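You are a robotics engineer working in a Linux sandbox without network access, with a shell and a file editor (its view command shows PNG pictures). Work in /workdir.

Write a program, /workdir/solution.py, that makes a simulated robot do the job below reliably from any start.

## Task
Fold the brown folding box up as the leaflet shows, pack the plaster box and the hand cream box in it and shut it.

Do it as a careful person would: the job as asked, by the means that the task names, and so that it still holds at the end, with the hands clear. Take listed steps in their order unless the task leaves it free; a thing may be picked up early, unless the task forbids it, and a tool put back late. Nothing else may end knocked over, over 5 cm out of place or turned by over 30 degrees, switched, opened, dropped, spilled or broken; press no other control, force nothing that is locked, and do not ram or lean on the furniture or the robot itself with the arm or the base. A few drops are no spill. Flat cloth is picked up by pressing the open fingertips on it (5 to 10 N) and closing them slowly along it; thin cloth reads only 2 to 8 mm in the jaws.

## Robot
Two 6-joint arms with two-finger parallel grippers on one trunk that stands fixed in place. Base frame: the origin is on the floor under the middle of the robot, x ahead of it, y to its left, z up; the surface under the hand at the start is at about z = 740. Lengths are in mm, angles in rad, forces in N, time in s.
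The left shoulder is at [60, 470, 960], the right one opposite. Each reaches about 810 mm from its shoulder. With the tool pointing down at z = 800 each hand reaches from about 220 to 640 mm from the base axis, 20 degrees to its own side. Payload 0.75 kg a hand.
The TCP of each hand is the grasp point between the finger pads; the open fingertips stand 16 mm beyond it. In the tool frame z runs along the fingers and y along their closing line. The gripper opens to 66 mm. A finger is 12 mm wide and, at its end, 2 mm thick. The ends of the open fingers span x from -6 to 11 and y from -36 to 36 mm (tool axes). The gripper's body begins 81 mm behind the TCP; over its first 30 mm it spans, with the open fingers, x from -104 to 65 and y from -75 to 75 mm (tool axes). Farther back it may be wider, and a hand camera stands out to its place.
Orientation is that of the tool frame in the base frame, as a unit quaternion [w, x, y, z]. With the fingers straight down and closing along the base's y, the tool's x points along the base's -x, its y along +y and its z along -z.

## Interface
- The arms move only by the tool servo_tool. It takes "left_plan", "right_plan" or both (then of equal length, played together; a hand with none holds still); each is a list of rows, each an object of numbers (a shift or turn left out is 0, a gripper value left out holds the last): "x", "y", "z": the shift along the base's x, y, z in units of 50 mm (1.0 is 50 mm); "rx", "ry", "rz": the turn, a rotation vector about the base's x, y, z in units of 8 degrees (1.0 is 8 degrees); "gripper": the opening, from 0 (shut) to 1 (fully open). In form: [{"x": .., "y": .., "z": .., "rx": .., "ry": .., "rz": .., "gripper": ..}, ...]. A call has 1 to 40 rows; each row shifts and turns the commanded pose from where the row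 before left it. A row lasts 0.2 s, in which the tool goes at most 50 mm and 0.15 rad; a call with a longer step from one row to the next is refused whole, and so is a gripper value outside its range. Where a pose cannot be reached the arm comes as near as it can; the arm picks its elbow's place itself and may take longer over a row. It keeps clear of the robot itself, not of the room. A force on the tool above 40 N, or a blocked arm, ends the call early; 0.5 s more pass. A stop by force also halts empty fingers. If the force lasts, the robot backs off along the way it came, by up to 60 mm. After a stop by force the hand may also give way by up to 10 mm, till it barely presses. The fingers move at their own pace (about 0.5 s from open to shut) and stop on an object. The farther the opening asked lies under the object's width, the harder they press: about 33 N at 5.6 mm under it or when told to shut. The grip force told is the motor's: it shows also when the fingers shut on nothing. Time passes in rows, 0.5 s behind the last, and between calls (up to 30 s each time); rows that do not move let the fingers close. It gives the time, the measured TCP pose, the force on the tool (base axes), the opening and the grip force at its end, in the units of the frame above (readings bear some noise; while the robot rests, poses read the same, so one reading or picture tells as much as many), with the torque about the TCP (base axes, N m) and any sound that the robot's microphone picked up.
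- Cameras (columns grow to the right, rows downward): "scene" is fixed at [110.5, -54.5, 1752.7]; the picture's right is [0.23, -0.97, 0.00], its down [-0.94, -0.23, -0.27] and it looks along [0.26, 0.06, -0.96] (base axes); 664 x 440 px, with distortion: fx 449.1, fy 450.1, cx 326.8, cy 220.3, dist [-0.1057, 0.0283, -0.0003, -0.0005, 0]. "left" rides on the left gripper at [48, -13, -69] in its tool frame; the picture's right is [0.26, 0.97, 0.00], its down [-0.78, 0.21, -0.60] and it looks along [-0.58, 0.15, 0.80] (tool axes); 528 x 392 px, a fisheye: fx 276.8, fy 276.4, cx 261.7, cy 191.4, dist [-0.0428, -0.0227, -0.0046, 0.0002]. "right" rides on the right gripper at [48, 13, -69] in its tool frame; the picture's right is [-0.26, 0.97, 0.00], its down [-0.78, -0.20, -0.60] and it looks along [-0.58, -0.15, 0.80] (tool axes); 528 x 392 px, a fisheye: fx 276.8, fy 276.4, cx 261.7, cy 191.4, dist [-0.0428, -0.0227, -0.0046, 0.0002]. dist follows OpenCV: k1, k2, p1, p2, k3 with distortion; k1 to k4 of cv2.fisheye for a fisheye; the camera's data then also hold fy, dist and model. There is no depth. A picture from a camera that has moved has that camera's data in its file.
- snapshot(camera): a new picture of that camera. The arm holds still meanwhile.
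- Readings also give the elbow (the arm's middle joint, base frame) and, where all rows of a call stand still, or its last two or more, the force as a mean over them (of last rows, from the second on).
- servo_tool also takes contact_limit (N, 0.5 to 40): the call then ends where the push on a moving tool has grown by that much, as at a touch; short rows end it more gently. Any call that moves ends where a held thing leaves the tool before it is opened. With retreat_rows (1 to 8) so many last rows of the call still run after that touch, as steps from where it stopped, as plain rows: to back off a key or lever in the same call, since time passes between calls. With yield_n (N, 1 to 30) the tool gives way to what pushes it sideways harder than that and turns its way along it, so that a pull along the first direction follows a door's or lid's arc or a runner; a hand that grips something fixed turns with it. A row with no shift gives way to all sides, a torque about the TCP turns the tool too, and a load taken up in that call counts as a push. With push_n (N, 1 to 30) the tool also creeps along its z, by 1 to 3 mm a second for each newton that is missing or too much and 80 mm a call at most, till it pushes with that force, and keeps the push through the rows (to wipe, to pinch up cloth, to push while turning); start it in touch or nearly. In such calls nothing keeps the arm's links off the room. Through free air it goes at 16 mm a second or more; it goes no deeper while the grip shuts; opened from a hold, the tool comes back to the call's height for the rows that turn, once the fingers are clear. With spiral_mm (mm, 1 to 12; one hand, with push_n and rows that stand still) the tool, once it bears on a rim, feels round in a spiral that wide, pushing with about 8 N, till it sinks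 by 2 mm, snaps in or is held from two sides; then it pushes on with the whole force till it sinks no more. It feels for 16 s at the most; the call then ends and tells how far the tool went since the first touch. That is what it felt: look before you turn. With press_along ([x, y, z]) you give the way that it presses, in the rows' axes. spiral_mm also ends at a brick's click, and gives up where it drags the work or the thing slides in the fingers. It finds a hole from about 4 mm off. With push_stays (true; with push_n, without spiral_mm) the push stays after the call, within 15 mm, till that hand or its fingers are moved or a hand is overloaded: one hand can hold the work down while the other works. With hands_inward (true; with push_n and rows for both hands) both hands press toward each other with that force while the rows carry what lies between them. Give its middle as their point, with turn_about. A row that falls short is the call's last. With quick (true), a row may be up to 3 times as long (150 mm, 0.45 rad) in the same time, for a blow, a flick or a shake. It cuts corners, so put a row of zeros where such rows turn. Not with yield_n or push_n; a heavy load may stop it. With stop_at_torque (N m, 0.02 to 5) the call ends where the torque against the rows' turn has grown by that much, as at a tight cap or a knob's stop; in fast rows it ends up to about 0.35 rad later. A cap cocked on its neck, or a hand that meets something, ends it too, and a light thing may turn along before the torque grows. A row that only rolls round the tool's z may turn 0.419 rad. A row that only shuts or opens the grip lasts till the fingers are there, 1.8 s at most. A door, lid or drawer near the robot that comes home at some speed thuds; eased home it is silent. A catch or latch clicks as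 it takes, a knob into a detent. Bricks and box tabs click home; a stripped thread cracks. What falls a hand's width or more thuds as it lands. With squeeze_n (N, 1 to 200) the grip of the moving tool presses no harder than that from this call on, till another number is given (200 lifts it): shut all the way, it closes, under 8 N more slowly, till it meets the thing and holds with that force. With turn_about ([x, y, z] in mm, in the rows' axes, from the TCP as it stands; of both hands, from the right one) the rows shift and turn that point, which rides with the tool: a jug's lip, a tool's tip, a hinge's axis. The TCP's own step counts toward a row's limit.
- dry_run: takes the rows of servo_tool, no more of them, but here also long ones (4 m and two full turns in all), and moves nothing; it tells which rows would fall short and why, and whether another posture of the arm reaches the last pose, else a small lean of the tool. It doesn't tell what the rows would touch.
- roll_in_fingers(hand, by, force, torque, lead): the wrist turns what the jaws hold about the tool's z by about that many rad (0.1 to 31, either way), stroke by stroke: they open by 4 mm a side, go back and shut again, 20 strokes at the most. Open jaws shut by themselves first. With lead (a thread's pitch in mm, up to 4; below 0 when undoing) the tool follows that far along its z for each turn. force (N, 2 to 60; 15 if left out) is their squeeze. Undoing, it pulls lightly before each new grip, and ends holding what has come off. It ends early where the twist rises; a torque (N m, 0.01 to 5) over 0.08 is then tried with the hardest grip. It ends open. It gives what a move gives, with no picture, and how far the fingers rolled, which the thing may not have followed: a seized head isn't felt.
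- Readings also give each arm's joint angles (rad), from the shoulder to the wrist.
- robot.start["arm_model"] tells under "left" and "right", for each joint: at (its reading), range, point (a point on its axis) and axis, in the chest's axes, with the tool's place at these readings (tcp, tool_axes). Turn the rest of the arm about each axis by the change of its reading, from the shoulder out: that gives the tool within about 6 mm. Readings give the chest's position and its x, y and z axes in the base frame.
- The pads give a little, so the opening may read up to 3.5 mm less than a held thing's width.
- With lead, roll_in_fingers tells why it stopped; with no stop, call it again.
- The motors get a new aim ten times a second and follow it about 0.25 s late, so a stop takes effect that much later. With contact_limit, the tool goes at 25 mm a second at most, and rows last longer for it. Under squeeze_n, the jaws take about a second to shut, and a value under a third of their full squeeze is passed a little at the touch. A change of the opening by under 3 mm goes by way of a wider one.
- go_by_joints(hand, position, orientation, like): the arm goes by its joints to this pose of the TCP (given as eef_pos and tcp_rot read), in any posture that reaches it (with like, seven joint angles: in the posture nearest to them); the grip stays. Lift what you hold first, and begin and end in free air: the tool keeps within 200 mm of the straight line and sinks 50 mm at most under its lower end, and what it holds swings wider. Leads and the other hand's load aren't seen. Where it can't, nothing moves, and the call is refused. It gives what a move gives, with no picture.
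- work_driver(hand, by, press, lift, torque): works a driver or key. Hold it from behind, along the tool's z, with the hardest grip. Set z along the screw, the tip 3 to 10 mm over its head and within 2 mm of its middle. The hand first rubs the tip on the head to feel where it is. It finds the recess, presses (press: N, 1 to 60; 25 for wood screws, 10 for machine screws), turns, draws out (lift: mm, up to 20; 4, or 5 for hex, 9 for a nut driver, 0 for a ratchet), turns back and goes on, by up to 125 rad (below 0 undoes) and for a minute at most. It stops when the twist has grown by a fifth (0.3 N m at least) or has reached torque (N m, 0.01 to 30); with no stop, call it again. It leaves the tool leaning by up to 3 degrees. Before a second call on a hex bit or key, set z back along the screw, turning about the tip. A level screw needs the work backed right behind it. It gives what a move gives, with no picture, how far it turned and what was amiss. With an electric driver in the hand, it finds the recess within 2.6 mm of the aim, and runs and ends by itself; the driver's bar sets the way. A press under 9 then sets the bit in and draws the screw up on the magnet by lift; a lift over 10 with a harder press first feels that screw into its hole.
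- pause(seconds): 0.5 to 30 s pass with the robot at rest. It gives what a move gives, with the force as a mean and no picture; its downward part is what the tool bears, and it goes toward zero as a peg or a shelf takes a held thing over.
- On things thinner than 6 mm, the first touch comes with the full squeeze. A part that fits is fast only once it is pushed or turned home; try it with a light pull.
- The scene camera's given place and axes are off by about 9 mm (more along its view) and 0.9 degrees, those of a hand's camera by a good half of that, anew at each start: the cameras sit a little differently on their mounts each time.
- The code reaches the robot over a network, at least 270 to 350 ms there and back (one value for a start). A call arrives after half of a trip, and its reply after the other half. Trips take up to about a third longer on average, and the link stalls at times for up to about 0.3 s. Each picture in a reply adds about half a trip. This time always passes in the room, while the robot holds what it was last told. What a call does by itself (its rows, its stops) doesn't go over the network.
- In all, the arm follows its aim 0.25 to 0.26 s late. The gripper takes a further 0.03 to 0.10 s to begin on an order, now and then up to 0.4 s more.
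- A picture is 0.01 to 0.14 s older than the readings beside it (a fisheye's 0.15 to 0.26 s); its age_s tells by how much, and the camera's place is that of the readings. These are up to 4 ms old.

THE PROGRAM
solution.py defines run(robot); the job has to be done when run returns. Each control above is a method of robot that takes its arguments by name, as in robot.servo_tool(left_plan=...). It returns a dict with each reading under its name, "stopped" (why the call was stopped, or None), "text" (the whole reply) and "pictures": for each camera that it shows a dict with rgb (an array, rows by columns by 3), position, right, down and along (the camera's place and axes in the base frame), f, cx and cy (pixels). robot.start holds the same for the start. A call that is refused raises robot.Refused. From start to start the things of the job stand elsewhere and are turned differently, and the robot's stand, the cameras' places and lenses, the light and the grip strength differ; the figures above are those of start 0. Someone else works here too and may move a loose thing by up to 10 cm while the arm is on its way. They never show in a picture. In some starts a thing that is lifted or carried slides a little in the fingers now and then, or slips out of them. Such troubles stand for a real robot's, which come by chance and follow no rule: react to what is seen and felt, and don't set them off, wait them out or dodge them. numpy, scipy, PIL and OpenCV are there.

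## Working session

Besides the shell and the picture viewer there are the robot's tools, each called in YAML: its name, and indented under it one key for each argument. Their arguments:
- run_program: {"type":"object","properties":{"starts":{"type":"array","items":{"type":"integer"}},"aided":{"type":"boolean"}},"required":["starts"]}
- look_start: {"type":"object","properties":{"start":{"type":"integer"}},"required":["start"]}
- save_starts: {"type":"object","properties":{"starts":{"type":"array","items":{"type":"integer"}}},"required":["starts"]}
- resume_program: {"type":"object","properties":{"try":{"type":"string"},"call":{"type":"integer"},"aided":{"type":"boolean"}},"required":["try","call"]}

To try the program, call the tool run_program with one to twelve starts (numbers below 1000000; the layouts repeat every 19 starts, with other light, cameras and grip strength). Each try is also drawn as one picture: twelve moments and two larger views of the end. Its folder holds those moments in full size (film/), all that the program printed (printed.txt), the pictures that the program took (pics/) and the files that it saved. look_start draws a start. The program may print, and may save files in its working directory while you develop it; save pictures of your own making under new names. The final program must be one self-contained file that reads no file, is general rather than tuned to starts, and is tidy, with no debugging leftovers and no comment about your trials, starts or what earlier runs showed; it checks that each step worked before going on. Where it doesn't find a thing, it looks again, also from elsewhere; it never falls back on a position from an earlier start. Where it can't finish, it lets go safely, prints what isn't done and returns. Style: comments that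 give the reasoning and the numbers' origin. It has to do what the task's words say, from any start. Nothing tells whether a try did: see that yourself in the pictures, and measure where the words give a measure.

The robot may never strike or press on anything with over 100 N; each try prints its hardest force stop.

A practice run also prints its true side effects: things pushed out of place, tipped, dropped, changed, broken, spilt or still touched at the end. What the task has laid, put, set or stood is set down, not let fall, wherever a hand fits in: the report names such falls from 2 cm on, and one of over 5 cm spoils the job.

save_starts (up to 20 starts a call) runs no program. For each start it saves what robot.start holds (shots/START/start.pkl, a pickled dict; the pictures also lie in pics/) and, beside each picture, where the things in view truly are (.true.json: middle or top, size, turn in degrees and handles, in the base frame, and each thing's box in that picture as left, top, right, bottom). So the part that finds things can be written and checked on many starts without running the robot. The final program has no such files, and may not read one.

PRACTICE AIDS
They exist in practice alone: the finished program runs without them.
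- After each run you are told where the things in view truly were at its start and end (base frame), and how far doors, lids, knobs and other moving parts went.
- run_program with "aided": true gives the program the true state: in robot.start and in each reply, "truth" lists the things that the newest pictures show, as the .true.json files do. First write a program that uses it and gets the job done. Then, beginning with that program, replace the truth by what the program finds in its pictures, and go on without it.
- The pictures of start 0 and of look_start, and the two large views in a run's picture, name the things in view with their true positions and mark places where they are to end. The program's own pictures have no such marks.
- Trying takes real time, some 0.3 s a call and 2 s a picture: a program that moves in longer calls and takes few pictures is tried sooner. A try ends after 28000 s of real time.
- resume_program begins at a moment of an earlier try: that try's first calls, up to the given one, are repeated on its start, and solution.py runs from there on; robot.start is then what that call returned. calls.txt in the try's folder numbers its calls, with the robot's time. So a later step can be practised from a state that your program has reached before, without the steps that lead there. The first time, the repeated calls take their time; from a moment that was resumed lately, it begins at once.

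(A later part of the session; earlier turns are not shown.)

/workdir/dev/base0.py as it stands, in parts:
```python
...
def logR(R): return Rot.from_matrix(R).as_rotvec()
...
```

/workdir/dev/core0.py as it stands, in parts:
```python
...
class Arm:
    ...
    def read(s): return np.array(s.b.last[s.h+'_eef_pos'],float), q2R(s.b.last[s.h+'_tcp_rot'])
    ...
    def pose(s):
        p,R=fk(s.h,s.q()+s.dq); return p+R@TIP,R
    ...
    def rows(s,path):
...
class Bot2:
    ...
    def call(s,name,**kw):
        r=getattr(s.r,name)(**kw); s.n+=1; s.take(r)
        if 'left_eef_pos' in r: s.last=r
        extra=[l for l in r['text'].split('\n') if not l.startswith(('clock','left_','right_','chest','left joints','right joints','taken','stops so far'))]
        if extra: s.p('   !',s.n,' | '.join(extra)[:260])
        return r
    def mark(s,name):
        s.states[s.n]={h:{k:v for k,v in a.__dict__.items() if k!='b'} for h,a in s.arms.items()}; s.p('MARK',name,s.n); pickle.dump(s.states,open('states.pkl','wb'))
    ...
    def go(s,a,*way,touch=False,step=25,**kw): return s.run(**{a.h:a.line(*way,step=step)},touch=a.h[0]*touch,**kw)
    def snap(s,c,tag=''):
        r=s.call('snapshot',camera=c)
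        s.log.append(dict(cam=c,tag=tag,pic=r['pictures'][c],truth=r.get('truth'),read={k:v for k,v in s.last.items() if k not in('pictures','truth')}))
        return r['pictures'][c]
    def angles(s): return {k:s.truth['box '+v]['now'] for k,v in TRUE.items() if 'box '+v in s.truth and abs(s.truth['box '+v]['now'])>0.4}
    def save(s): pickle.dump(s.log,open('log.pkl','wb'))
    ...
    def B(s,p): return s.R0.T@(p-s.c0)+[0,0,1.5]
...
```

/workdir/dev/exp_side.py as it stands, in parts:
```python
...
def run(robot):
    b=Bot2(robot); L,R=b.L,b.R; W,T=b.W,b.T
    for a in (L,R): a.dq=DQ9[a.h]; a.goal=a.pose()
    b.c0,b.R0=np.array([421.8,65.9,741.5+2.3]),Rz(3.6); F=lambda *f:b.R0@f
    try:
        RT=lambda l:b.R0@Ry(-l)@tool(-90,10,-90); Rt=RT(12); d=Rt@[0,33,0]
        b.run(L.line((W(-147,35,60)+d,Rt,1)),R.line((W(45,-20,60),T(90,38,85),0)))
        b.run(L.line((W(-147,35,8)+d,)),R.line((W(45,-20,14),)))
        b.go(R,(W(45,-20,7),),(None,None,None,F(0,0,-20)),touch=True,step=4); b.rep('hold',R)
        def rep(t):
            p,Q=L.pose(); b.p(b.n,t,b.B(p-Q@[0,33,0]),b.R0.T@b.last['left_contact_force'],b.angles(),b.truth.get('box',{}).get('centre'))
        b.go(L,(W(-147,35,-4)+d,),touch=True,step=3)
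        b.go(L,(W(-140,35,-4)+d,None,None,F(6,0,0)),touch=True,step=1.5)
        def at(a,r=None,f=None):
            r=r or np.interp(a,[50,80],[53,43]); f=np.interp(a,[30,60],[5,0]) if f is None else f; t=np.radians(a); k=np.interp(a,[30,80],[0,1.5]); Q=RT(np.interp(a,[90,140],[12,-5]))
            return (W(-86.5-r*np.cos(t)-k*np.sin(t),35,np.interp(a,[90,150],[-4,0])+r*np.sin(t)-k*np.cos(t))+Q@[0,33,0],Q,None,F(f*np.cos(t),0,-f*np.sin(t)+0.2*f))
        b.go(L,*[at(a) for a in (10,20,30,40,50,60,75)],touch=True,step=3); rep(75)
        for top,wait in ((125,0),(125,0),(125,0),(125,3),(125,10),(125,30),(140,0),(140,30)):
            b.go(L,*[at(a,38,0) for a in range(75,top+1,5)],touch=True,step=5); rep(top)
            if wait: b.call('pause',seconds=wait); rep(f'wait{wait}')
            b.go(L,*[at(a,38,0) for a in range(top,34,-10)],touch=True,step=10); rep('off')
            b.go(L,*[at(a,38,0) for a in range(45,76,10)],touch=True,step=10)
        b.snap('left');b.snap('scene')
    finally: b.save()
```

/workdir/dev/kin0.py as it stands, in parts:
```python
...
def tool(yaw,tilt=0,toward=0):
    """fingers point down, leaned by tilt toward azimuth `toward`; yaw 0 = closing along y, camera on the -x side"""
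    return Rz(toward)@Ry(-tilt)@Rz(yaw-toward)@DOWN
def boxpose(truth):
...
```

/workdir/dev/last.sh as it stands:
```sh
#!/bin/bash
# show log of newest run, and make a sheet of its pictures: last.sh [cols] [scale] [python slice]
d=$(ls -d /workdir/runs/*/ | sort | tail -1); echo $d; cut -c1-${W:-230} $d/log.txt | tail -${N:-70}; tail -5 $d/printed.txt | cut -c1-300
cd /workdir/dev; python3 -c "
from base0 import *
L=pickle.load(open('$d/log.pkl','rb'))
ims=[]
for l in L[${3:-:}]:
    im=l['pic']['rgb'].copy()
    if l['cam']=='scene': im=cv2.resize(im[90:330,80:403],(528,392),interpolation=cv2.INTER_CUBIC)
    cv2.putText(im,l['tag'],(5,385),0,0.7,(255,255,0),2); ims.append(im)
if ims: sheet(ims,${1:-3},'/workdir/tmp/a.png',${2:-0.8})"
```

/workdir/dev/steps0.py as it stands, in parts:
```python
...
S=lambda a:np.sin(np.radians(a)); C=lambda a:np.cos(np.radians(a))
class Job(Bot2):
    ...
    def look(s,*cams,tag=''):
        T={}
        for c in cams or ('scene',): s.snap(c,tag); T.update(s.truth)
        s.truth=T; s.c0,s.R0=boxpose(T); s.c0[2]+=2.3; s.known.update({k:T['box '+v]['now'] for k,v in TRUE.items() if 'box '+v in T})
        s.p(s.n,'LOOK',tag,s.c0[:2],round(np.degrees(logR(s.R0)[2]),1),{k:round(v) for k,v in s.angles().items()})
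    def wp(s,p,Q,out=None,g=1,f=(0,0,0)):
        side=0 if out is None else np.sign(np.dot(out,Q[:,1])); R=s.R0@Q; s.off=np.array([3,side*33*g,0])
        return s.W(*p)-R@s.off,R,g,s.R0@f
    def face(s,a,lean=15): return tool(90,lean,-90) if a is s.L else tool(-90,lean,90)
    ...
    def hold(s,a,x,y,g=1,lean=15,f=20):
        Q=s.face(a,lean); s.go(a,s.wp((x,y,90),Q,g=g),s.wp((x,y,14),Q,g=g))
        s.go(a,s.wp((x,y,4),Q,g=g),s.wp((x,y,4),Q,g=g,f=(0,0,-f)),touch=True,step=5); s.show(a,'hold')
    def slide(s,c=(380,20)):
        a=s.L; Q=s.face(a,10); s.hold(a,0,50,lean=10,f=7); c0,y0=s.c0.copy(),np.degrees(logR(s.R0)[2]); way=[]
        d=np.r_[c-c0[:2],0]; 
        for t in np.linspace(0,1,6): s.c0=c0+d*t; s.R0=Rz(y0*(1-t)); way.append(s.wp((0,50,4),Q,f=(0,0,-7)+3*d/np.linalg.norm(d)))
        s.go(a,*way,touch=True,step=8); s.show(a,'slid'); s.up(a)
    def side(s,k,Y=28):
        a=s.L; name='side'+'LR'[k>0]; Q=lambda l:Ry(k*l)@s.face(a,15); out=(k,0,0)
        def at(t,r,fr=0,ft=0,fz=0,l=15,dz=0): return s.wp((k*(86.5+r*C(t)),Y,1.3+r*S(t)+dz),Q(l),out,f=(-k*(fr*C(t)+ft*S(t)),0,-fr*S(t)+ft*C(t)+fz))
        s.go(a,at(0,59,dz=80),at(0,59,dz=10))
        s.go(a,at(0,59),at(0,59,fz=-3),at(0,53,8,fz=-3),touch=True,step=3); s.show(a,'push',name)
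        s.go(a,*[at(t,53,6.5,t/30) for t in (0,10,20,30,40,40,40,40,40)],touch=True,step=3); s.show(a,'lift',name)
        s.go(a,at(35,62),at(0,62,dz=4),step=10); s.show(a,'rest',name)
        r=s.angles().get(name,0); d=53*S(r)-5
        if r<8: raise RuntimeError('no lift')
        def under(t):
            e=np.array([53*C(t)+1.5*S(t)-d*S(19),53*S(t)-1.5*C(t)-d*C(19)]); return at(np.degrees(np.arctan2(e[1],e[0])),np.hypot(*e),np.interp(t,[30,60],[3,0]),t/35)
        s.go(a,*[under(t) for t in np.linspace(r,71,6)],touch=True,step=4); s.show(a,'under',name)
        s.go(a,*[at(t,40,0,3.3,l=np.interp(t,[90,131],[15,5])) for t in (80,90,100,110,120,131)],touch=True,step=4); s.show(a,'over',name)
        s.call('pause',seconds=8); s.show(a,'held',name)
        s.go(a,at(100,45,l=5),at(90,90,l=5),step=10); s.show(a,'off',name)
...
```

run_program:
  starts: [9]
  aided: true

```text
start 9: the program crashed; ended at 32 s after 14 calls; force stops 0; side effects: order box is still touched; picture: runs/016_start9/film.png
truly, at the start (base frame, mm): brown folding box middle [422.0, 66.0, 741.0], turned 4.0 degrees; plaster box middle [495.0, -320.0, 751.0], turned -171.0 degrees; brown folding box inside top [422.0, 68.0, 743.0], turned 4.0 degrees; hand cream box middle [576.0, -211.0, 753.0], turned 147.0 degrees; brown folding box inner wall middle [432.0, -96.0, 741.0], turned to -0.0 degrees (shut 90.0, open 0.0); brown folding box left side middle [309.0, 59.0, 741.0], turned to -0.0 degrees (shut 90.0, open 0.0); brown folding box left back ear middle [302.0, 161.0, 741.0], turned to 0.0 degrees (shut 90.0, open 0.0); brown folding box wall top middle [430.0, -67.0, 741.0], turned to -0.0 degrees (shut 90.0, open 0.0); brown folding box back wall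 middle [415.0, 169.0, 741.0], turned to -0.0 degrees (shut 90.0, open 0.0); brown folding box left front ear middle [316.0, -44.0, 741.0], turned to -0.0 degrees (shut 90.0, open 0.0); brown folding box front wall middle [428.0, -37.0, 741.0], turned to -0.0 degrees (shut 90.0, open 0.0); brown folding box left lid wing middle [307.0, 263.0, 741.0], turned to 0.0 degrees (shut 90.0, open 0.0); yellow-taped parcel middle [388.0, -435.0, 761.0], turned -93.0 degrees; brown folding box lid middle [409.0, 267.0, 741.0], turned to 0.0 degrees (shut 90.0, open 0.0); brown folding box right side middle [535.0, 73.0, 741.0], turned to -0.0 degrees (shut 90.0, open 0.0); brown folding box right back ear middle [528.0, 175.0, 741.0], turned to 0.0 degrees (shut 90.0, open 0.0)
truly, at the end (base frame, mm): brown folding box middle [388.0, 23.0, 741.0], turned 1.0 degrees; plaster box middle [495.0, -320.0, 751.0], turned -171.0 degrees; brown folding box inside top [388.0, 24.0, 743.0], turned 1.0 degrees; hand cream box middle [576.0, -211.0, 753.0], turned 147.0 degrees; brown folding box left side middle [275.0, 20.0, 741.0], turned to 0.0 degrees (shut 90.0, open 0.0); brown folding box left back ear middle [273.0, 122.0, 742.0], turned to 0.1 degrees (shut 90.0, open 0.0); brown folding box front wall middle [391.0, -81.0, 742.0], turned to 0.0 degrees (shut 90.0, open 0.0); brown folding box wall top middle [392.0, -110.0, 742.0], turned to 0.0 degrees (shut 90.0, open 0.0); brown folding box right side middle [501.0, 26.0, 742.0], turned to 0.1 degrees (shut 90.0, open 0.0); brown folding box inner wall middle [392.0, -140.0, 742.0], turned to -0.0 degrees (shut 90.0, open 0.0); brown folding box left front ear middle [278.0, -83.0, 742.0], turned to 0.1 degrees (shut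 90.0, open 0.0); brown folding box right front ear middle [504.0, -77.0, 742.0], turned to 0.0 degrees (shut 90.0, open 0.0); brown folding box back wall middle [386.0, 126.0, 741.0], turned to 0.0 degrees (shut 90.0, open 0.0); brown folding box left lid wing middle [281.0, 225.0, 742.0], turned to 0.0 degrees (shut 90.0, open 0.0); brown folding box right back ear middle [499.0, 128.0, 742.0], turned to 0.1 degrees (shut 90.0, open 0.0); brown folding box lid middle [383.0, 224.0, 742.0], turned to -0.0 degrees (shut 90.0, open 0.0)
truly, parts that move: brown folding box inner wall turns from 90 (shut) to 0 (open) degrees: -0 at the start, -0 to -0 on the way, -0 at the end; brown folding box left side turns from 90 (shut) to 0 (open) degrees: -0 at the start, -0 to 0.2 on the way, 0 at the end; brown folding box left back ear turns from 90 (shut) to 0 (open) degrees: 0 at the start, 0 to 0.1 on the way, 0.1 at the end; brown folding box wall top turns from 90 (shut) to 0 (open) degrees: -0 at the start, -0 to -0 on the way, 0 at the end; brown folding box back wall turns from 90 (shut) to 0 (open) degrees: -0 at the start, -0 to -0 on the way, 0 at the end; brown folding box left front ear turns from 90 (shut) to 0 (open) degrees: -0 at the start, -0 to 0.1 on the way, 0.1 at the end; brown folding box front wall turns from 90 (shut) to 0 (open) degrees: -0 at the start, -0 to -0 on the way, 0 at the end; brown folding box left lid wing turns from 90 (shut) to 0 (open) degrees: 0 at the start, 0 to 0 on the way, 0 at the end
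Traceback (most recent call last):
  File "solution.py", line 7, in run
    b.side(-1); b.look('scene','left'); b.side(1); b.look('scene','left'); b.mark('ears')
    ~~~~~~^^^^
  File "/workdir/dev/steps0.py", line 38, in side
    if r<8: raise RuntimeError('no lift')
            ^^^^^^^^^^^^^^^^^^^^^^^^^^^^^
RuntimeError: no lift
```

```bash
cd /workdir; dev/last.sh 3 0.7 -4:
```

```text
/workdir/runs/016_start9/
1 LOOK  [421.8  65.8] 3.6 {}
3 hold [-2.6 52.8  0.2] F [-0. -2.  6.] w 66.0 [] [0. 0.] 4.0
4 slid [-1.5 52.5  0.2] F [-0.  4.  8.] w 66.0 [] [9. 4.] 2.0
6 LOOK  [388.1  23.3] 1.6 {}
8 hold [ -0.3 -28.    3.9] F [ 5.  9. 26.] w 45.8 [] [-0. -0.] 2.0
10 LOOK  [388.1  23.3] 1.6 {}
MARK sides 10
   ! 12 left hand out of reach, approached as far as the arm can: row 5 (row 5: the arm would meet the robot's body; short by 4.0 mm and 0.017 rad)
12 push [-145.2   28.7    0. ] F [-0. -0.  1.] w 66.0 [None] [-0. -0.] 2.0
13 lift [-121.4   37.5   24. ] F [-1. -0. -2.] w 66.0 [None] [-0. -0.] 1.0
   ! 14 left hand out of reach, approached as far as the arm can: row 5 (row 5: the arm would meet the robot's body; short by 3.0 mm and 0.0 rad)
14 rest [-145.3   34.2    7.3] F [-0. -0.  0.] w 66.0 [None] [-0. -0.] 1.0
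    ~~~~~~^^^^
  File "/workdir/dev/steps0.py", line 38, in side
    if r<8: raise RuntimeError('no lift')
            ^^^^^^^^^^^^^^^^^^^^^^^^^^^^^
RuntimeError: no lift
```

```bash
cd /workdir; cp solution.py dev/exp_main.py; cat > solution.py <<'E'
import sys,re; sys.path.insert(0,'/workdir/dev')
from steps0 import *
def run(robot):
    b=Job(robot); L,R=b.L,b.R
    def dry(a,poses):
        p,Q=a.cmd; rows=[]
        for p1,Q1 in poses:
            rows.append(dict(zip(('x','y','z','rx','ry','rz'),map(float,np.r_[(p1-p)/50,np.degrees(logR(Q1@Q.T))/8])))); p,Q=p1,Q1
        return robot.dry_run(**{a.h+'_plan':rows})['text']
    for name,Q in (('vert90',tool(90)),('vert0',tool(0)),('lean15',Ry(-15)@tool(90,15,-90)),('lean30',Ry(-30)@tool(90,15,-90))):
        for y in (40,200):
            o=[]
            for z in (760,820,900,1000):
                xs=np.arange(400,90,-10); t=dry(L,[(np.array([x,y,z]),Q) for x in xs])
                m=re.search(r'row (\d+)',t); o.append((z,int(xs[int(m.group(1))-1]) if m else None))
            b.p(name,y,o)
    b.p(t[:600])
    b.go(L,([420,100,900],tool(180,35,200))); b.snap('left'); b.save()
E
```

```text
(no output)
```

run_program:
  starts: [9]
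  aided: true

```text
start 9: the program ran to its end; ended at 18 s after 34 calls; force stops 0; side effects: none; picture: runs/017_start9/film.png
truly, at the start (base frame, mm): brown folding box middle [422.0, 66.0, 741.0], turned 4.0 degrees; plaster box middle [495.0, -320.0, 751.0], turned -171.0 degrees; brown folding box inside top [422.0, 68.0, 743.0], turned 4.0 degrees; hand cream box middle [576.0, -211.0, 753.0], turned 147.0 degrees; brown folding box inner wall middle [432.0, -96.0, 741.0], turned to -0.0 degrees (shut 90.0, open 0.0); brown folding box left side middle [309.0, 59.0, 741.0], turned to -0.0 degrees (shut 90.0, open 0.0); brown folding box left back ear middle [302.0, 161.0, 741.0], turned to 0.0 degrees (shut 90.0, open 0.0); brown folding box wall top middle [430.0, -67.0, 741.0], turned to -0.0 degrees (shut 90.0, open 0.0); brown folding box back wall middle [415.0, 169.0, 741.0], turned to -0.0 degrees (shut 90.0, open 0.0); brown folding box left front ear middle [316.0, -44.0, 741.0], turned to -0.0 degrees (shut 90.0, open 0.0); brown folding box front wall middle [428.0, -37.0, 741.0], turned to -0.0 degrees (shut 90.0, open 0.0); brown folding box left lid wing middle [307.0, 263.0, 741.0], turned to 0.0 degrees (shut 90.0, open 0.0); yellow-taped parcel middle [388.0, -435.0, 761.0], turned -93.0 degrees; brown folding box lid middle [409.0, 267.0, 741.0], turned to 0.0 degrees (shut 90.0, open 0.0); brown folding box right side middle [535.0, 73.0, 741.0], turned to -0.0 degrees (shut 90.0, open 0.0); brown folding box right back ear middle [528.0, 175.0, 741.0], turned to 0.0 degrees (shut 90.0, open 0.0)
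truly, at the end (base frame, mm): brown folding box middle [422.0, 66.0, 741.0], turned 4.0 degrees; plaster box middle [495.0, -320.0, 751.0], turned -171.0 degrees; brown folding box inside top [422.0, 68.0, 743.0], turned 4.0 degrees; hand cream box middle [576.0, -211.0, 753.0], turned 147.0 degrees; brown folding box back wall middle [415.0, 169.0, 741.0], turned to -0.0 degrees (shut 90.0, open 0.0); brown folding box right side middle [535.0, 73.0, 741.0], turned to -0.0 degrees (shut 90.0, open 0.0); brown folding box right back ear middle [528.0, 175.0, 741.0], turned to 0.0 degrees (shut 90.0, open 0.0); brown folding box left side middle [309.0, 59.0, 741.0], turned to -0.0 degrees (shut 90.0, open 0.0); brown folding box left back ear middle [302.0, 161.0, 741.0], turned to 0.0 degrees (shut 90.0, open 0.0); brown folding box front wall middle [428.0, -37.0, 741.0], turned to -0.0 degrees (shut 90.0, open 0.0); brown folding box lid middle [409.0, 267.0, 741.0], turned to 0.0 degrees (shut 90.0, open 0.0); brown folding box wall top middle [430.0, -67.0, 741.0], turned to -0.0 degrees (shut 90.0, open 0.0); brown folding box right front ear middle [541.0, -29.0, 741.0], turned to -0.0 degrees (shut 90.0, open 0.0); brown folding box left front ear middle [316.0, -44.0, 741.0], turned to -0.0 degrees (shut 90.0, open 0.0); brown folding box right lid wing middle [511.0, 277.0, 741.0], turned to 0.0 degrees (shut 90.0, open 0.0); brown folding box inner wall middle [432.0, -96.0, 741.0], turned to -0.0 degrees (shut 90.0, open 0.0)
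truly, parts that move: brown folding box inner wall turns from 90 (shut) to 0 (open) degrees: -0 at the start, -0 to -0 on the way, -0 at the end; brown folding box left side turns from 90 (shut) to 0 (open) degrees: -0 at the start, -0 to -0 on the way, -0 at the end; brown folding box left back ear turns from 90 (shut) to 0 (open) degrees: 0 at the start, 0 to 0 on the way, 0 at the end; brown folding box wall top turns from 90 (shut) to 0 (open) degrees: -0 at the start, -0 to -0 on the way, -0 at the end; brown folding box back wall turns from 90 (shut) to 0 (open) degrees: -0 at the start, -0 to -0 on the way, -0 at the end; brown folding box left front ear turns from 90 (shut) to 0 (open) degrees: -0 at the start, -0 to -0 on the way, -0 at the end; brown folding box front wall turns from 90 (shut) to 0 (open) degrees: -0 at the start, -0 to -0 on the way, -0 at the end; brown folding box left lid wing turns from 90 (shut) to 0 (open) degrees: 0 at the start, 0 to 0 on the way, 0 at the end
```

```bash
cd /workdir; W=700 dev/last.sh 1 1
```

```text
/workdir/runs/017_start9/
vert90 40 [(760, 230), (820, 210), (900, None), (1000, None)]
vert90 200 [(760, 230), (820, 210), (900, None), (1000, None)]
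vert0 40 [(760, 200), (820, 180), (900, None), (1000, None)]
vert0 200 [(760, 200), (820, 180), (900, None), (1000, None)]
lean15 40 [(760, 270), (820, 230), (900, 180), (1000, 150)]
lean15 200 [(760, 270), (820, 230), (900, 160), (1000, 130)]
lean30 40 [(760, 400), (820, 380), (900, 310), (1000, 240)]
lean30 200 [(760, 400), (820, 400), (900, 280), (1000, 210)]
left hand would fall short: row 20, 21, 22, 23, 24, 25, 26, 27, 28, 29, 30, 31 (row 20: joint 6 at its end (1 is at the shoulder); short by 6.0 mm and 0.0 rad; another posture of the arm reaches the last pose)
```

View /workdir/tmp/a.png

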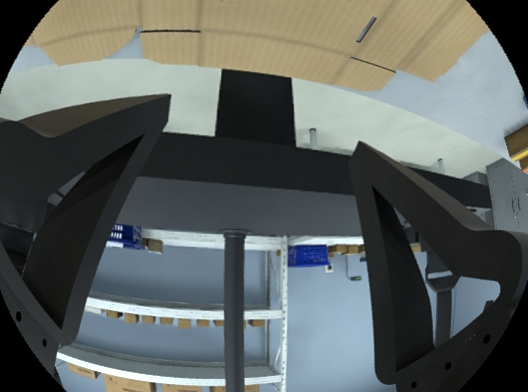

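```bash
cd /workdir/dev; python3 -c "
import pickle
s=pickle.load(open('/workdir/shots/9/start.pkl','rb'))
for h in ('left','right'):
    m=s['arm_model'][h]; print([j['range'] for j in (m['joints'] if 'joints' in m else m)])
"
```

```text
Traceback (most recent call last):
  File "<string>", line 5, in <module>
    m=s['arm_model'][h]; print([j['range'] for j in (m['joints'] if 'joints' in m else m)])
                                ~^^^^^^^^^
TypeError: string indices must be integers, not 'str'
```

```bash
cd /workdir/dev; python3 -c "
import pickle
s=pickle.load(open('/workdir/shots/9/start.pkl','rb'))
print(str(s['arm_model']['left'])[:1500])
"
```

```text
{'at': [0.92625, 0.40195, 0.0, 1.08053, 0.0, 1.67307, 0.9238], 'range': [[-3.05433, 3.05433], [-1.81514, 1.22173], [0.0, 0.0], [0.03491, 3.10669], [-3.05433, 3.05433], [-1.8326, 2.19911], [-3.05433, 3.05433]], 'point': [[60.0, 470.0, -48.0], [60.0, 470.0, 0.0], [60.0, 470.0, 0.0], [163.4, 332.4, 252.8], [283.2, 173.2, 270.4], [343.0, 93.5, 279.3], [342.1, 94.7, 174.5]], 'axis': [[0.0, 0.0, -1.0], [0.7993, 0.6009, 0.0], [0.0, 0.0, 0.0], [0.7993, 0.6009, 0.0], [-0.5986, 0.7962, -0.0882], [0.7993, 0.6009, -0.0001], [0.0084, -0.0111, 0.9999]], 'slides': [False, False, False, False, False, False, False], 'tcp': [341.4, 95.7, 79.5], 'tool_axes': [[-1.0, 0.0015, 0.0076], [0.0016, 0.9999, 0.0111], [-0.0076, 0.0111, -0.9999]]}
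```

```bash
cd /workdir; python3 - <<'E'
s=open('dev/steps0.py').read()
s=s.replace("def slide(s,c=(380,20)):","def slide(s,c=(384,20)):").replace("np.linspace(0,1,6): s.c0","np.linspace(0,1.15,6): s.c0")
s=s.replace("l=15,dz=0","l=8,dz=0").replace("d*S(19)","d*S(12)").replace("d*C(19)","d*C(12)").replace("[15,5]","[8,5]").replace("(r,71,6)","(r,75,6)").replace("(80,90,100,","(85,100,")
open('dev/steps0.py','w').write(s)
E
cp dev/exp_main.py solution.py; sed -i 's/    finally: b.save()/    except RuntimeError as e: b.p(e)\n    finally: b.save()/' solution.py
```

```text
(no output)
```

run_program:
  starts: [9]
  aided: true

```text
start 9: the program ran to its end; ended at 33 s after 14 calls; force stops 0; side effects: order box is still touched; picture: runs/018_start9/film.png
truly, at the start (base frame, mm): brown folding box middle [422.0, 66.0, 741.0], turned 4.0 degrees; plaster box middle [495.0, -320.0, 751.0], turned -171.0 degrees; brown folding box inside top [422.0, 68.0, 743.0], turned 4.0 degrees; hand cream box middle [576.0, -211.0, 753.0], turned 147.0 degrees; brown folding box inner wall middle [432.0, -96.0, 741.0], turned to -0.0 degrees (shut 90.0, open 0.0); brown folding box left side middle [309.0, 59.0, 741.0], turned to -0.0 degrees (shut 90.0, open 0.0); brown folding box left back ear middle [302.0, 161.0, 741.0], turned to 0.0 degrees (shut 90.0, open 0.0); brown folding box wall top middle [430.0, -67.0, 741.0], turned to -0.0 degrees (shut 90.0, open 0.0); brown folding box back wall middle [415.0, 169.0, 741.0], turned to -0.0 degrees (shut 90.0, open 0.0); brown folding box left front ear middle [316.0, -44.0, 741.0], turned to -0.0 degrees (shut 90.0, open 0.0); brown folding box front wall middle [428.0, -37.0, 741.0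], turned to -0.0 degrees (shut 90.0, open 0.0); brown folding box left lid wing middle [307.0, 263.0, 741.0], turned to 0.0 degrees (shut 90.0, open 0.0); yellow-taped parcel middle [388.0, -435.0, 761.0], turned -93.0 degrees; brown folding box lid middle [409.0, 267.0, 741.0], turned to 0.0 degrees (shut 90.0, open 0.0); brown folding box right side middle [535.0, 73.0, 741.0], turned to -0.0 degrees (shut 90.0, open 0.0); brown folding box right back ear middle [528.0, 175.0, 741.0], turned to 0.0 degrees (shut 90.0, open 0.0)
truly, at the end (base frame, mm): brown folding box middle [387.0, 16.0, 741.0], turned 1.0 degrees; plaster box middle [495.0, -320.0, 751.0], turned -171.0 degrees; brown folding box inside top [387.0, 18.0, 743.0], turned 1.0 degrees; hand cream box middle [576.0, -211.0, 753.0], turned 147.0 degrees; brown folding box left side middle [274.0, 14.0, 742.0], turned to 0.0 degrees (shut 90.0, open 0.0); brown folding box front wall middle [389.0, -87.0, 742.0], turned to 0.1 degrees (shut 90.0, open 0.0); brown folding box left back ear middle [272.0, 116.0, 742.0], turned to 0.1 degrees (shut 90.0, open 0.0); brown folding box wall top middle [389.0, -117.0, 742.0], turned to -0.0 degrees (shut 90.0, open 0.0); brown folding box right side middle [500.0, 18.0, 742.0], turned to 0.1 degrees (shut 90.0, open 0.0); brown folding box inner wall middle [390.0, -147.0, 742.0], turned to -0.0 degrees (shut 90.0, open 0.0); brown folding box left front ear middle [276.0, -89.0, 742.0], turned to 0.0 degrees (shut 90.0, open 0.0); brown folding box right front ear middle [502.0, -85.0, 742.0], turned to 0.0 degrees (shut 90.0, open 0.0); brown folding box back wall middle [385.0, 119.0, 741.0], turned to 0.0 degrees (shut 90.0, open 0.0); brown folding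 box left lid wing middle [281.0, 218.0, 742.0], turned to 0.0 degrees (shut 90.0, open 0.0); brown folding box right back ear middle [498.0, 120.0, 742.0], turned to 0.1 degrees (shut 90.0, open 0.0); brown folding box lid middle [383.0, 217.0, 742.0], turned to -0.0 degrees (shut 90.0, open 0.0)
truly, parts that move: brown folding box inner wall turns from 90 (shut) to 0 (open) degrees: -0 at the start, -0 to -0 on the way, -0 at the end; brown folding box left side turns from 90 (shut) to 0 (open) degrees: -0 at the start, -0 to 0.2 on the way, 0 at the end; brown folding box left back ear turns from 90 (shut) to 0 (open) degrees: 0 at the start, 0 to 0.1 on the way, 0.1 at the end; brown folding box wall top turns from 90 (shut) to 0 (open) degrees: -0 at the start, -0 to -0 on the way, -0 at the end; brown folding box back wall turns from 90 (shut) to 0 (open) degrees: -0 at the start, -0 to -0 on the way, 0 at the end; brown folding box left front ear turns from 90 (shut) to 0 (open) degrees: -0 at the start, -0 to -0 on the way, 0 at the end; brown folding box front wall turns from 90 (shut) to 0 (open) degrees: -0 at the start, -0 to 0.1 on the way, 0.1 at the end; brown folding box left lid wing turns from 90 (shut) to 0 (open) degrees: 0 at the start, 0 to 0 on the way, 0 at the end
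```

```bash
cd /workdir; dev/last.sh 3 0.7 -4:
```

```text
/workdir/runs/018_start9/
1 LOOK  [421.8  65.8] 3.6 {}
3 hold [-2.6 52.8  0.2] F [-0. -2.  6.] w 66.0 [] [0. 0.] 4.0
4 slid [-1.7 52.   0.2] F [0. 4. 8.] w 66.0 [] [9. 5.] 1.0
6 LOOK  [386.6  16.4] 1.3 {}
8 hold [ -0.3 -27.5   4.1] F [ 5.  7. 27.] w 45.8 [] [ 0. -0.] 1.0
10 LOOK  [386.6  16.3] 1.3 {}
MARK sides 10
12 push [-139.8   30.7   -1.5] F [-10.   3.   3.] w 66.0 [None] [ 0. -0.] 1.0
13 lift [-118.7   31.8   31.9] F [-0. -0. -2.] w 66.0 [None] [ 0. -0.] 1.0
14 rest [-147.5   28.2    5.1] F [ 1. -2.  1.] w 66.0 [None] [ 0. -0.] 1.0
no lift
```

```bash
cd /workdir; cat > solution.py <<'E'
import sys; sys.path.insert(0,'/workdir/dev')
from steps0 import *
def run(robot):
    s=Job(robot); L,R=s.L,s.R; a=L; k=1; name='sideR'
    try:
        s.look(); s.slide((375,70)); s.look(); s.hold(R,10,-25,1,25); s.look('scene'); s.mark('test')
        for sl,l,fr in ((0,15,6),(0,15,3),(0,8,6),(0,8,3),(15,15,6),(15,15,3),(15,8,6),(15,8,3),(15,22,5),(15,2,5)):
            Q=Ry(l)@s.face(a,sl); z0=0
            def at(t,r,fr=0,ft=0,fz=0,dz=0): return s.wp((k*(86.5+r*C(t)),50,z0+r*S(t)+dz),Q,(1,0,0),f=(-k*(fr*C(t)+ft*S(t)),0,-fr*S(t)+ft*C(t)+fz))
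            o=[]
            def rec():
                p,M=a.pose(); p=s.B(p+M@s.off); F=s.last['left_contact_force']; o.append(f"({p[0]:.1f},{p[2]:.1f}|{F[0]:.0f},{F[2]:.0f}|{s.angles().get(name,0)})")
            s.go(a,at(0,59,dz=25),at(0,59,dz=8))
            s.go(a,at(0,59,dz=-6),touch=True,step=3); rec(); p,M=a.pose(); z0=s.B(p+M@s.off)[2]
            s.go(a,at(0,59,fz=-2),at(0,53,fr+2,fz=-2),touch=True,step=2); rec()
            for t in (2,4,7): s.go(a,at(t,53,fr),touch=True,step=1.5); rec()
            s.p(sl,l,fr,*o)
            s.go(a,at(0,60,dz=10),at(0,45,dz=20)); s.go(a,at(0,45,dz=3,fz=-4),touch=True,step=5); s.call('pause',seconds=5); s.go(a,at(0,45,dz=20))
        s.look()
    except RuntimeError as e: s.p(e)
    finally: s.save()
E
```

```text
(no output)
```

run_program:
  starts: [9]
  aided: true

```text
start 9: the program ran to its end; ended at 212 s after 110 calls; force stops 0; side effects: order box is still touched; picture: runs/019_start9/film.png
truly, at the start (base frame, mm): brown folding box middle [422.0, 66.0, 741.0], turned 4.0 degrees; plaster box middle [495.0, -320.0, 751.0], turned -171.0 degrees; brown folding box inside top [422.0, 68.0, 743.0], turned 4.0 degrees; hand cream box middle [576.0, -211.0, 753.0], turned 147.0 degrees; brown folding box inner wall middle [432.0, -96.0, 741.0], turned to -0.0 degrees (shut 90.0, open 0.0); brown folding box left side middle [309.0, 59.0, 741.0], turned to -0.0 degrees (shut 90.0, open 0.0); brown folding box left back ear middle [302.0, 161.0, 741.0], turned to 0.0 degrees (shut 90.0, open 0.0); brown folding box wall top middle [430.0, -67.0, 741.0], turned to -0.0 degrees (shut 90.0, open 0.0); brown folding box back wall middle [415.0, 169.0, 741.0], turned to -0.0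 degrees (shut 90.0, open 0.0); brown folding box left front ear middle [316.0, -44.0, 741.0], turned to -0.0 degrees (shut 90.0, open 0.0); brown folding box front wall middle [428.0, -37.0, 741.0], turned to -0.0 degrees (shut 90.0, open 0.0); brown folding box left lid wing middle [307.0, 263.0, 741.0], turned to 0.0 degrees (shut 90.0, open 0.0); yellow-taped parcel middle [388.0, -435.0, 761.0], turned -93.0 degrees; brown folding box lid middle [409.0, 267.0, 741.0], turned to 0.0 degrees (shut 90.0, open 0.0); brown folding box right side middle [535.0, 73.0, 741.0], turned to -0.0 degrees (shut 90.0, open 0.0); brown folding box right back ear middle [528.0, 175.0, 741.0], turned to 0.0 degrees (shut 90.0, open 0.0)
truly, at the end (base frame, mm): brown folding box middle [378.0, 66.0, 741.0], turned 5.0 degrees; plaster box middle [495.0, -320.0, 751.0], turned -171.0 degrees; brown folding box inside top [378.0, 68.0, 743.0], turned 5.0 degrees; hand cream box middle [576.0, -211.0, 753.0], turned 147.0 degrees; brown folding box right back ear middle [482.0, 178.0, 742.0], turned to 0.1 degrees (shut 90.0, open 0.0); brown folding box right side middle [491.0, 76.0, 741.0], turned to 0.0 degrees (shut 90.0, open 0.0); brown folding box front wall middle [387.0, -37.0, 741.0], turned to 0.0 degrees (shut 90.0, open 0.0); brown folding box wall top middle [389.0, -67.0, 742.0], turned to -0.0 degrees (shut 90.0, open 0.0); brown folding box back wall middle [369.0, 169.0, 741.0], turned to 0.0 degrees (shut 90.0, open 0.0); brown folding box right front ear middle [499.0, -27.0, 742.0], turned to 0.1 degrees (shut 90.0, open 0.0); brown folding box left side middle [265.0, 57.0, 742.0], turned to 0.1 degrees (shut 90.0, open 0.0); brown folding box inner wall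 middle [392.0, -96.0, 742.0], turned to -0.0 degrees (shut 90.0, open 0.0); brown folding box left front ear middle [274.0, -45.0, 742.0], turned to 0.0 degrees (shut 90.0, open 0.0); brown folding box right lid wing middle [463.0, 279.0, 742.0], turned to 0.0 degrees (shut 90.0, open 0.0); brown folding box lid middle [361.0, 267.0, 742.0], turned to -0.0 degrees (shut 90.0, open 0.0); brown folding box left back ear middle [257.0, 159.0, 742.0], turned to 0.1 degrees (shut 90.0, open 0.0)
truly, parts that move: brown folding box inner wall turns from 90 (shut) to 0 (open) degrees: -0 at the start, -0 to -0 on the way, -0 at the end; brown folding box left side turns from 90 (shut) to 0 (open) degrees: -0 at the start, -0 to 0.1 on the way, 0.1 at the end; brown folding box left back ear turns from 90 (shut) to 0 (open) degrees: 0 at the start, 0 to 0.1 on the way, 0.1 at the end; brown folding box wall top turns from 90 (shut) to 0 (open) degrees: -0 at the start, -0 to -0 on the way, -0 at the end; brown folding box back wall turns from 90 (shut) to 0 (open) degrees: -0 at the start, -0 to -0 on the way, 0 at the end; brown folding box left front ear turns from 90 (shut) to 0 (open) degrees: -0 at the start, -0 to -0 on the way, 0 at the end; brown folding box front wall turns from 90 (shut) to 0 (open) degrees: -0 at the start, -0 to -0 on the way, 0 at the end; brown folding box left lid wing turns from 90 (shut) to 0 (open) degrees: 0 at the start, 0 to 0 on the way, 0 at the end
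```

```bash
cd /workdir; dev/last.sh 3 0.7 -4:
```

```text
/workdir/runs/019_start9/
1 LOOK  [421.8  65.8] 3.6 {}
3 hold [-2.6 52.8  0.2] F [-0. -2.  6.] w 66.0 [] [0. 0.] 4.0
4 slid [-3.2 52.2  0.5] F [ 3. -1.  3.] w 66.0 [] [13. -4.] 4.0
6 LOOK  [380.3  67. ] 4.0 {}
8 hold [  9.3 -25.1   4.7] F [ 6.  9. 27.] w 66.3 [] [1. 1.] 4.0
9 LOOK  [380.7  67.9] 4.1 {}
MARK test 9
0 15 6 (147.3,-2.0|-3,1|0) (137.5,-4.0|13,0|0) (137.6,-1.6|9,-1|2.3) (137.4,-1.3|8,-3|2.5) (130.1,1.5|1,-1|0.8)
0 15 3 (144.8,-4.2|-5,5|0) (137.2,-4.0|5,-0|0) (138.0,2.6|-2,-1|0.7) (135.5,-1.1|7,1|0) (134.1,-0.8|6,-1|0)
0 8 6 (145.3,-4.2|-4,3|0) (137.3,-4.1|9,3|0) (137.3,-2.4|7,-1|1.8) (137.0,-2.9|9,-3|1.3) (136.4,-2.7|11,-3|1.6)
0 8 3 (147.1,-4.5|-5,0|0) (139.3,-4.3|7,2|0) (137.4,-3.7|0,-1|0) (136.5,-3.1|1,-1|0) (136.7,-2.1|5,-2|0)
15 15 6 (145.8,-2.7|-5,8|0) (136.9,-2.3|10,3|0) (136.8,-1.3|3,-2|1.0) (136.6,-1.5|9,-1|0.8) (135.9,-1.3|10,-2|1.0)
15 15 3 (149.6,-2.3|-1,3|0) (139.8,-2.5|5,1|0) (137.7,-0.3|2,-1|0) (137.3,-0.3|3,-1|0) (136.8,-0.3|3,-1|0)
15 8 6 (145.7,-2.8|-3,4|0) (136.4,-2.4|7,3|0) (136.2,0.2|3,0|2.4) (135.7,-1.3|11,-1|1.1) (135.2,-0.7|10,-2|1.8)
15 8 3 (147.7,-2.5|-2,2|0) (135.7,-2.5|3,-1|0) (136.5,-1.0|-1,-2|0) (135.5,-1.8|3,-2|0) (135.8,0.1|3,-2|0)
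15 22 5 (150.0,-1.1|0,1|0) (138.0,-2.2|7,2|0) (135.6,-1.0|3,-2|0) (135.3,-1.8|4,-2|0) (134.4,0.4|4,-0|0)
15 2 5 (146.1,-1.8|-3,6|0) (135.3,-2.7|8,1|0) (135.3,-2.3|3,-2|0) (135.2,-1.9|7,-3|0.6) (135.1,0.3|10,-2|3.0)
110 LOOK  [378.   66.2] 4.8 {}
```

```bash
cd /workdir; cat > solution.py <<'E'
import sys; sys.path.insert(0,'/workdir/dev')
from steps0 import *
def run(robot):
    s=Job(robot,('019_start9',9)); L,R=s.L,s.R; a=L; k=1; name='sideR'
    try:
        for sl,l,fr,fz in ((15,8,8,2),(15,8,12,2),(15,8,8,15),(15,8,12,15),(15,0,8,2),(15,0,12,2),(15,0,8,15),(15,0,12,15),(15,-8,8,15),(15,16,12,15),(0,8,8,15),(0,0,8,2)):
            s.snap('scene'); s.c0,s.R0=boxpose(s.truth); s.c0[2]+=2.3
            Q=Ry(l)@s.face(a,sl); z0=0
            def at(t,r,fr=0,ft=0,fz=0,dz=0): return s.wp((k*(83.5+r*C(t)),40,z0+r*S(t)+dz),Q,(1,0,0),f=(-k*(fr*C(t)+ft*S(t)),0,-fr*S(t)+ft*C(t)+fz))
            o=[]
            def rec():
                p,M=a.pose(); p=s.B(p+M@s.off); F=s.last['left_contact_force']; o.append(f"({p[0]:.1f},{p[2]:.1f}|{F[0]:.0f},{F[2]:.0f}|{s.angles().get(name,0)})")
            s.go(a,at(0,59,dz=25),at(0,59,dz=8))
            s.go(a,at(0,59,dz=-8),touch=True,step=3); p,M=a.pose(); z0=s.B(p+M@s.off)[2]; rec()
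            s.go(a,at(0,59,fz=-2),at(0,53,fr,fz=-2),at(0,53,fr+2,fz=-fz),touch=True,step=2); rec()
            s.go(a,*[at(t,53,fr,3) for t in (0,10,20,30)],touch=True,step=5); rec()
            s.call('pause',seconds=3); rec()
            s.go(a,at(30,65),at(0,65,dz=40)); rec()
            s.p(sl,l,fr,fz,*o)
            s.go(a,at(0,45,dz=40)); s.go(a,at(0,45,dz=0,fz=-6),touch=True,step=8); s.call('pause',seconds=8); s.go(a,at(0,45,dz=20))
        s.look()
    except RuntimeError as e: s.p(e)
    finally: s.save()
E
```

```text
(no output)
```

resume_program:
  try: "019_start9"
  call: 9
  aided: true

```text
start 9: the program ran to its end; ended at 358 s after 133 calls; force stops 2, the hardest at 40 N; side effects: order box right side is still touched; picture: runs/020_start9/film.png
truly, at the start (base frame, mm): brown folding box middle [422.0, 66.0, 741.0], turned 4.0 degrees; plaster box middle [495.0, -320.0, 751.0], turned -171.0 degrees; brown folding box inside top [422.0, 68.0, 743.0], turned 4.0 degrees; hand cream box middle [576.0, -211.0, 753.0], turned 147.0 degrees; brown folding box inner wall middle [432.0, -96.0, 741.0], turned to -0.0 degrees (shut 90.0, open 0.0); brown folding box left side middle [309.0, 59.0, 741.0], turned to -0.0 degrees (shut 90.0, open 0.0); brown folding box left back ear middle [302.0, 161.0, 741.0], turned to 0.0 degrees (shut 90.0, open 0.0); brown folding box wall top middle [430.0, -67.0, 741.0], turned to -0.0 degrees (shut 90.0, open 0.0); brown folding box back wall middle [415.0, 169.0, 741.0], turned to -0.0 degrees (shut 90.0, open 0.0); brown folding box left front ear middle [316.0, -44.0, 741.0], turned to -0.0 degrees (shut 90.0, open 0.0); brown folding box front wall middle [428.0, -37.0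, 741.0], turned to -0.0 degrees (shut 90.0, open 0.0); brown folding box left lid wing middle [307.0, 263.0, 741.0], turned to 0.0 degrees (shut 90.0, open 0.0); yellow-taped parcel middle [388.0, -435.0, 761.0], turned -93.0 degrees; brown folding box lid middle [409.0, 267.0, 741.0], turned to 0.0 degrees (shut 90.0, open 0.0); brown folding box right side middle [535.0, 73.0, 741.0], turned to -0.0 degrees (shut 90.0, open 0.0); brown folding box right back ear middle [528.0, 175.0, 741.0], turned to 0.0 degrees (shut 90.0, open 0.0)
truly, at the end (base frame, mm): brown folding box middle [285.0, -42.0, 742.0], turned 34.0 degrees; plaster box middle [495.0, -320.0, 751.0], turned -171.0 degrees; brown folding box inside top [284.0, -40.0, 743.0], turned 34.0 degrees; hand cream box middle [576.0, -211.0, 753.0], turned 147.0 degrees; brown folding box right side middle [379.0, 22.0, 742.0], turned to 1.7 degrees (shut 90.0, open 0.0); brown folding box right back ear middle [321.0, 107.0, 743.0], turned to 0.7 degrees (shut 90.0, open 0.0); brown folding box right front ear middle [436.0, -62.0, 742.0], turned to 0.0 degrees (shut 90.0, open 0.0); brown folding box back wall middle [227.0, 44.0, 742.0], turned to 0.0 degrees (shut 90.0, open 0.0); brown folding box front wall middle [344.0, -127.0, 742.0], turned to 0.1 degrees (shut 90.0, open 0.0); brown folding box right lid wing middle [254.0, 185.0, 741.0], turned to 0.5 degrees (shut 90.0, open 0.0); brown folding box wall top middle [360.0, -151.0, 742.0], turned to -0.0 degrees (shut 90.0, open 0.0); brown folding box lid middle [172.0, 125.0, 741.0], turned to -0.3 degrees (shut 90.0, open 0.0); brown folding box inner wall middle [377.0, -176.0, 742.0], turned to -0.0 degrees (shut 90.0, open 0.0); brown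 folding box left side middle [192.0, -105.0, 742.0], turned to 0.1 degrees (shut 90.0, open 0.0); brown folding box left back ear middle [134.0, -21.0, 742.0], turned to 0.0 degrees (shut 90.0, open 0.0); brown folding box left front ear middle [250.0, -190.0, 742.0], turned to 0.1 degrees (shut 90.0, open 0.0)
truly, parts that move: brown folding box inner wall turns from 90 (shut) to 0 (open) degrees: -0 at the start, -0 to -0 on the way, -0 at the end; brown folding box left side turns from 90 (shut) to 0 (open) degrees: -0 at the start, -0 to 0.1 on the way, 0.1 at the end; brown folding box left back ear turns from 90 (shut) to 0 (open) degrees: 0 at the start, 0 to 0.1 on the way, 0 at the end; brown folding box wall top turns from 90 (shut) to 0 (open) degrees: -0 at the start, -0 to -0 on the way, -0 at the end; brown folding box back wall turns from 90 (shut) to 0 (open) degrees: -0 at the start, -0.1 to 0.5 on the way, 0 at the end; brown folding box left front ear turns from 90 (shut) to 0 (open) degrees: -0 at the start, -0 to 0.1 on the way, 0.1 at the end; brown folding box front wall turns from 90 (shut) to 0 (open) degrees: -0 at the start, -0 to 0.1 on the way, 0.1 at the end; brown folding box left lid wing turns from 90 (shut) to 0 (open) degrees: 0 at the start, 0 to 0 on the way, -0 at the end
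```

```bash
cd /workdir; dev/last.sh 3 0.7 -4:
```

```text
/workdir/runs/020_start9/
15 8 8 2 (146.5,-2.6|-5,4|0) (137.9,-2.3|15,4|0) (119.6,18.7|2,-2|4.7) (118.8,19.7|2,-1|4.7) (151.5,38.5|-4,2|4.7)
   ! 24 stopped in row 8 (right hand): the force on the tool passed its limit at 40 N (the readings are from after the stop); the commanded pose is now the measured one
15 8 12 2 (146.4,-2.6|-2,2|4.2) (136.1,-1.8|-3,0|4.5) (106.8,6.2|4,-1|5.2) (106.2,6.8|3,-2|5.2) (147.7,34.2|-4,2|5.2)
15 8 8 15 (143.7,-2.3|-6,9|5.2) (132.0,-2.5|12,19|5.3) (114.5,14.6|4,-1|7.2) (113.7,15.4|2,-1|7.2) (148.2,37.1|-3,-1|7.2)
15 8 12 15 (142.8,-2.4|-8,12|7.2) (132.9,-2.3|13,26|6.7) (113.0,4.5|6,-5|13.3) (111.8,5.3|5,-4|13.7) (147.7,34.1|-3,-0|6.4)
15 0 8 2 (143.7,1.0|-5,14|6.3) (128.9,-0.8|7,4|4.0) (115.0,19.6|2,-1|4.0) (114.7,20.2|2,-2|4.0) (148.5,37.1|-0,-2|4.0)
15 0 12 2 (143.3,0.6|-5,13|4.0) (118.7,-1.4|6,2|2.3) (108.2,17.5|2,-2|2.5) (107.9,17.6|1,-2|2.5) (148.5,37.2|-1,-2|2.5)
15 0 8 15 (142.4,0.6|-5,14|2.7) (127.4,-1.1|9,19|2.2) (114.8,19.9|1,-1|2.0) (114.5,20.9|3,-1|2.0) (147.7,36.9|0,-2|2.0)
   ! 88 left hand out of reach, approached as far as the arm can: row 30 (row 30: the arm would meet the other arm; short by 0.0 mm and 0.105 rad)
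   ! 89 left hand out of reach, approached as far as the arm can: row 1 (row 1: the arm would meet the other arm; short by 12.0 mm and 0.122 rad)
   ! 90 left hand out of reach, approached as far as the arm can: row 1 (row 1: the arm would meet the other arm; short by 2.0 mm and 0.122 rad)
   ! 91 left hand out of reach, approached as far as the arm can: row 1 (row 1: the arm would meet the other arm; short by 4.0 mm and 0.122 rad)
   ! 93 left hand out of reach, approached as far as the arm can: row 1 (row 1: the arm would meet the other arm; short by 8.0 mm and 0.105 rad)
15 0 12 15 (77.9,32.4|0,-0|1.4) (77.7,32.5|1,-1|1.5) (77.7,32.6|1,-0|1.6) (77.5,32.6|0,-1|1.8) (77.5,32.6|0,-0|1.9)
   ! 94 left hand out of reach, approached as far as the arm can: row 1 (row 1: the arm would meet the other arm; short by 8.0 mm and 0.122 rad)
   ! 95 left hand out of reach, approached as far as the arm can: row 1 (row 1: the arm would meet the other arm; short by 2.0 mm and 0.122 rad)
   ! 97 left hand out of reach, approached as far as the arm can: row 1 (row 1: the arm would meet the other arm; short by 8.0 mm and 0.122 rad)
   ! 99 left hand out of reach, approached as far as the arm can: row 1 (row 1: the arm would meet the other arm; short by 8.0 mm and 0.105 rad)
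   ! 100 left hand out of reach, approached as far as the arm can: row 1 (row 1: the arm would meet the other arm; short by 12.0 mm and 0.122 rad)
   ! 101 left hand out of reach, approached as far as the arm can: row 1 (row 1: the arm would meet the other arm; short by 5.0 mm and 0.105 rad)
   ! 102 left hand out of reach, approached as far as the arm can: row 1 (row 1: the arm would meet the other arm; short by 2.0 mm and 0.105 rad)
   ! 104 left hand out of reach, approached as far as the arm can: row 1 (row 1: the arm would meet the other arm; short by 10.0 mm and 0.105 rad)
15 -8 8 15 (76.4,33.8|0,-0|2.0) (76.4,33.9|-0,-0|2.0) (76.3,33.9|-0,-1|2.0) (76.4,34.1|0,-1|2.1) (76.5,34.4|-0,-1|2.1)
   ! 105 left hand out of reach, approached as far as the arm can: row 1 (row 1: the arm would meet the other arm; short by 12.0 mm and 0.122 rad)
   ! 106 left hand out of reach, approached as far as the arm can: row 1 (row 1: the arm would meet the other arm; short by 8.0 mm and 0.122 rad)
   ! 108 left hand out of reach, approached as far as the arm can: row 1 (row 1: the arm would meet the other arm; short by 7.0 mm and 0.122 rad)
   ! 110 stopped in row 19 (left hand): the arm was blocked (hand on the other arm); the commanded pose is now the measured one
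15 16 12 15 (132.8,0.8|0,8|0.7) (110.4,0.2|7,18|0.7) (101.7,20.2|-0,-2|3.9) (101.2,22.1|2,-2|3.9) (141.9,40.7|-1,-1|3.9)
   ! 122 stopped in row 5 (left hand): the force on the tool passed its limit at 40 N (the readings are from after the stop) (hand on the other arm); the commanded pose is now the measured one
0 8 8 15 (153.9,23.7|0,7|0.9) (113.6,0.8|-0,2|1.5) (107.0,42.6|0,-2|2.9) (106.7,44.0|1,-2|3.2) (146.5,57.7|-1,-2|3.3)
   ! 132 left hand out of reach, approached as far as the arm can: row 2 (row 2: joint 6 at its end (1 is at the shoulder); short by 5.0 mm and 0.035 rad)
   ! 133 left hand out of reach, approached as far as the arm can: row 10 (row 10: joint 6 at its end (1 is at the shoulder); short by 4.0 mm and 0.017 rad)
0 0 8 2 (139.6,-0.8|-2,3|1.3) (133.4,-1.0|5,18|1.3) (113.1,9.5|0,-3|1.2) (112.7,10.9|1,-3|1.4) (142.5,25.4|-2,-3|1.9)
   ! 138 left hand out of reach, approached as far as the arm can: row 1 (row 1: joint 6 at its end (1 is at the shoulder); short by 15.0 mm and 0.052 rad)
   ! 139 left hand out of reach, approached as far as the arm can: row 3 (row 3: joint 6 at its end (1 is at the shoulder); short by 9.0 mm and 0.017 rad)
   ! 141 left hand out of reach, approached as far as the arm can: row 1 (row 1: joint 6 at its end (1 is at the shoulder); short by 18.0 mm and 0.035 rad)
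142 LOOK  [285.2 -41.6] 34.1 {'sideR': 2, 'bearR': 1, 'wingR': 0}
```

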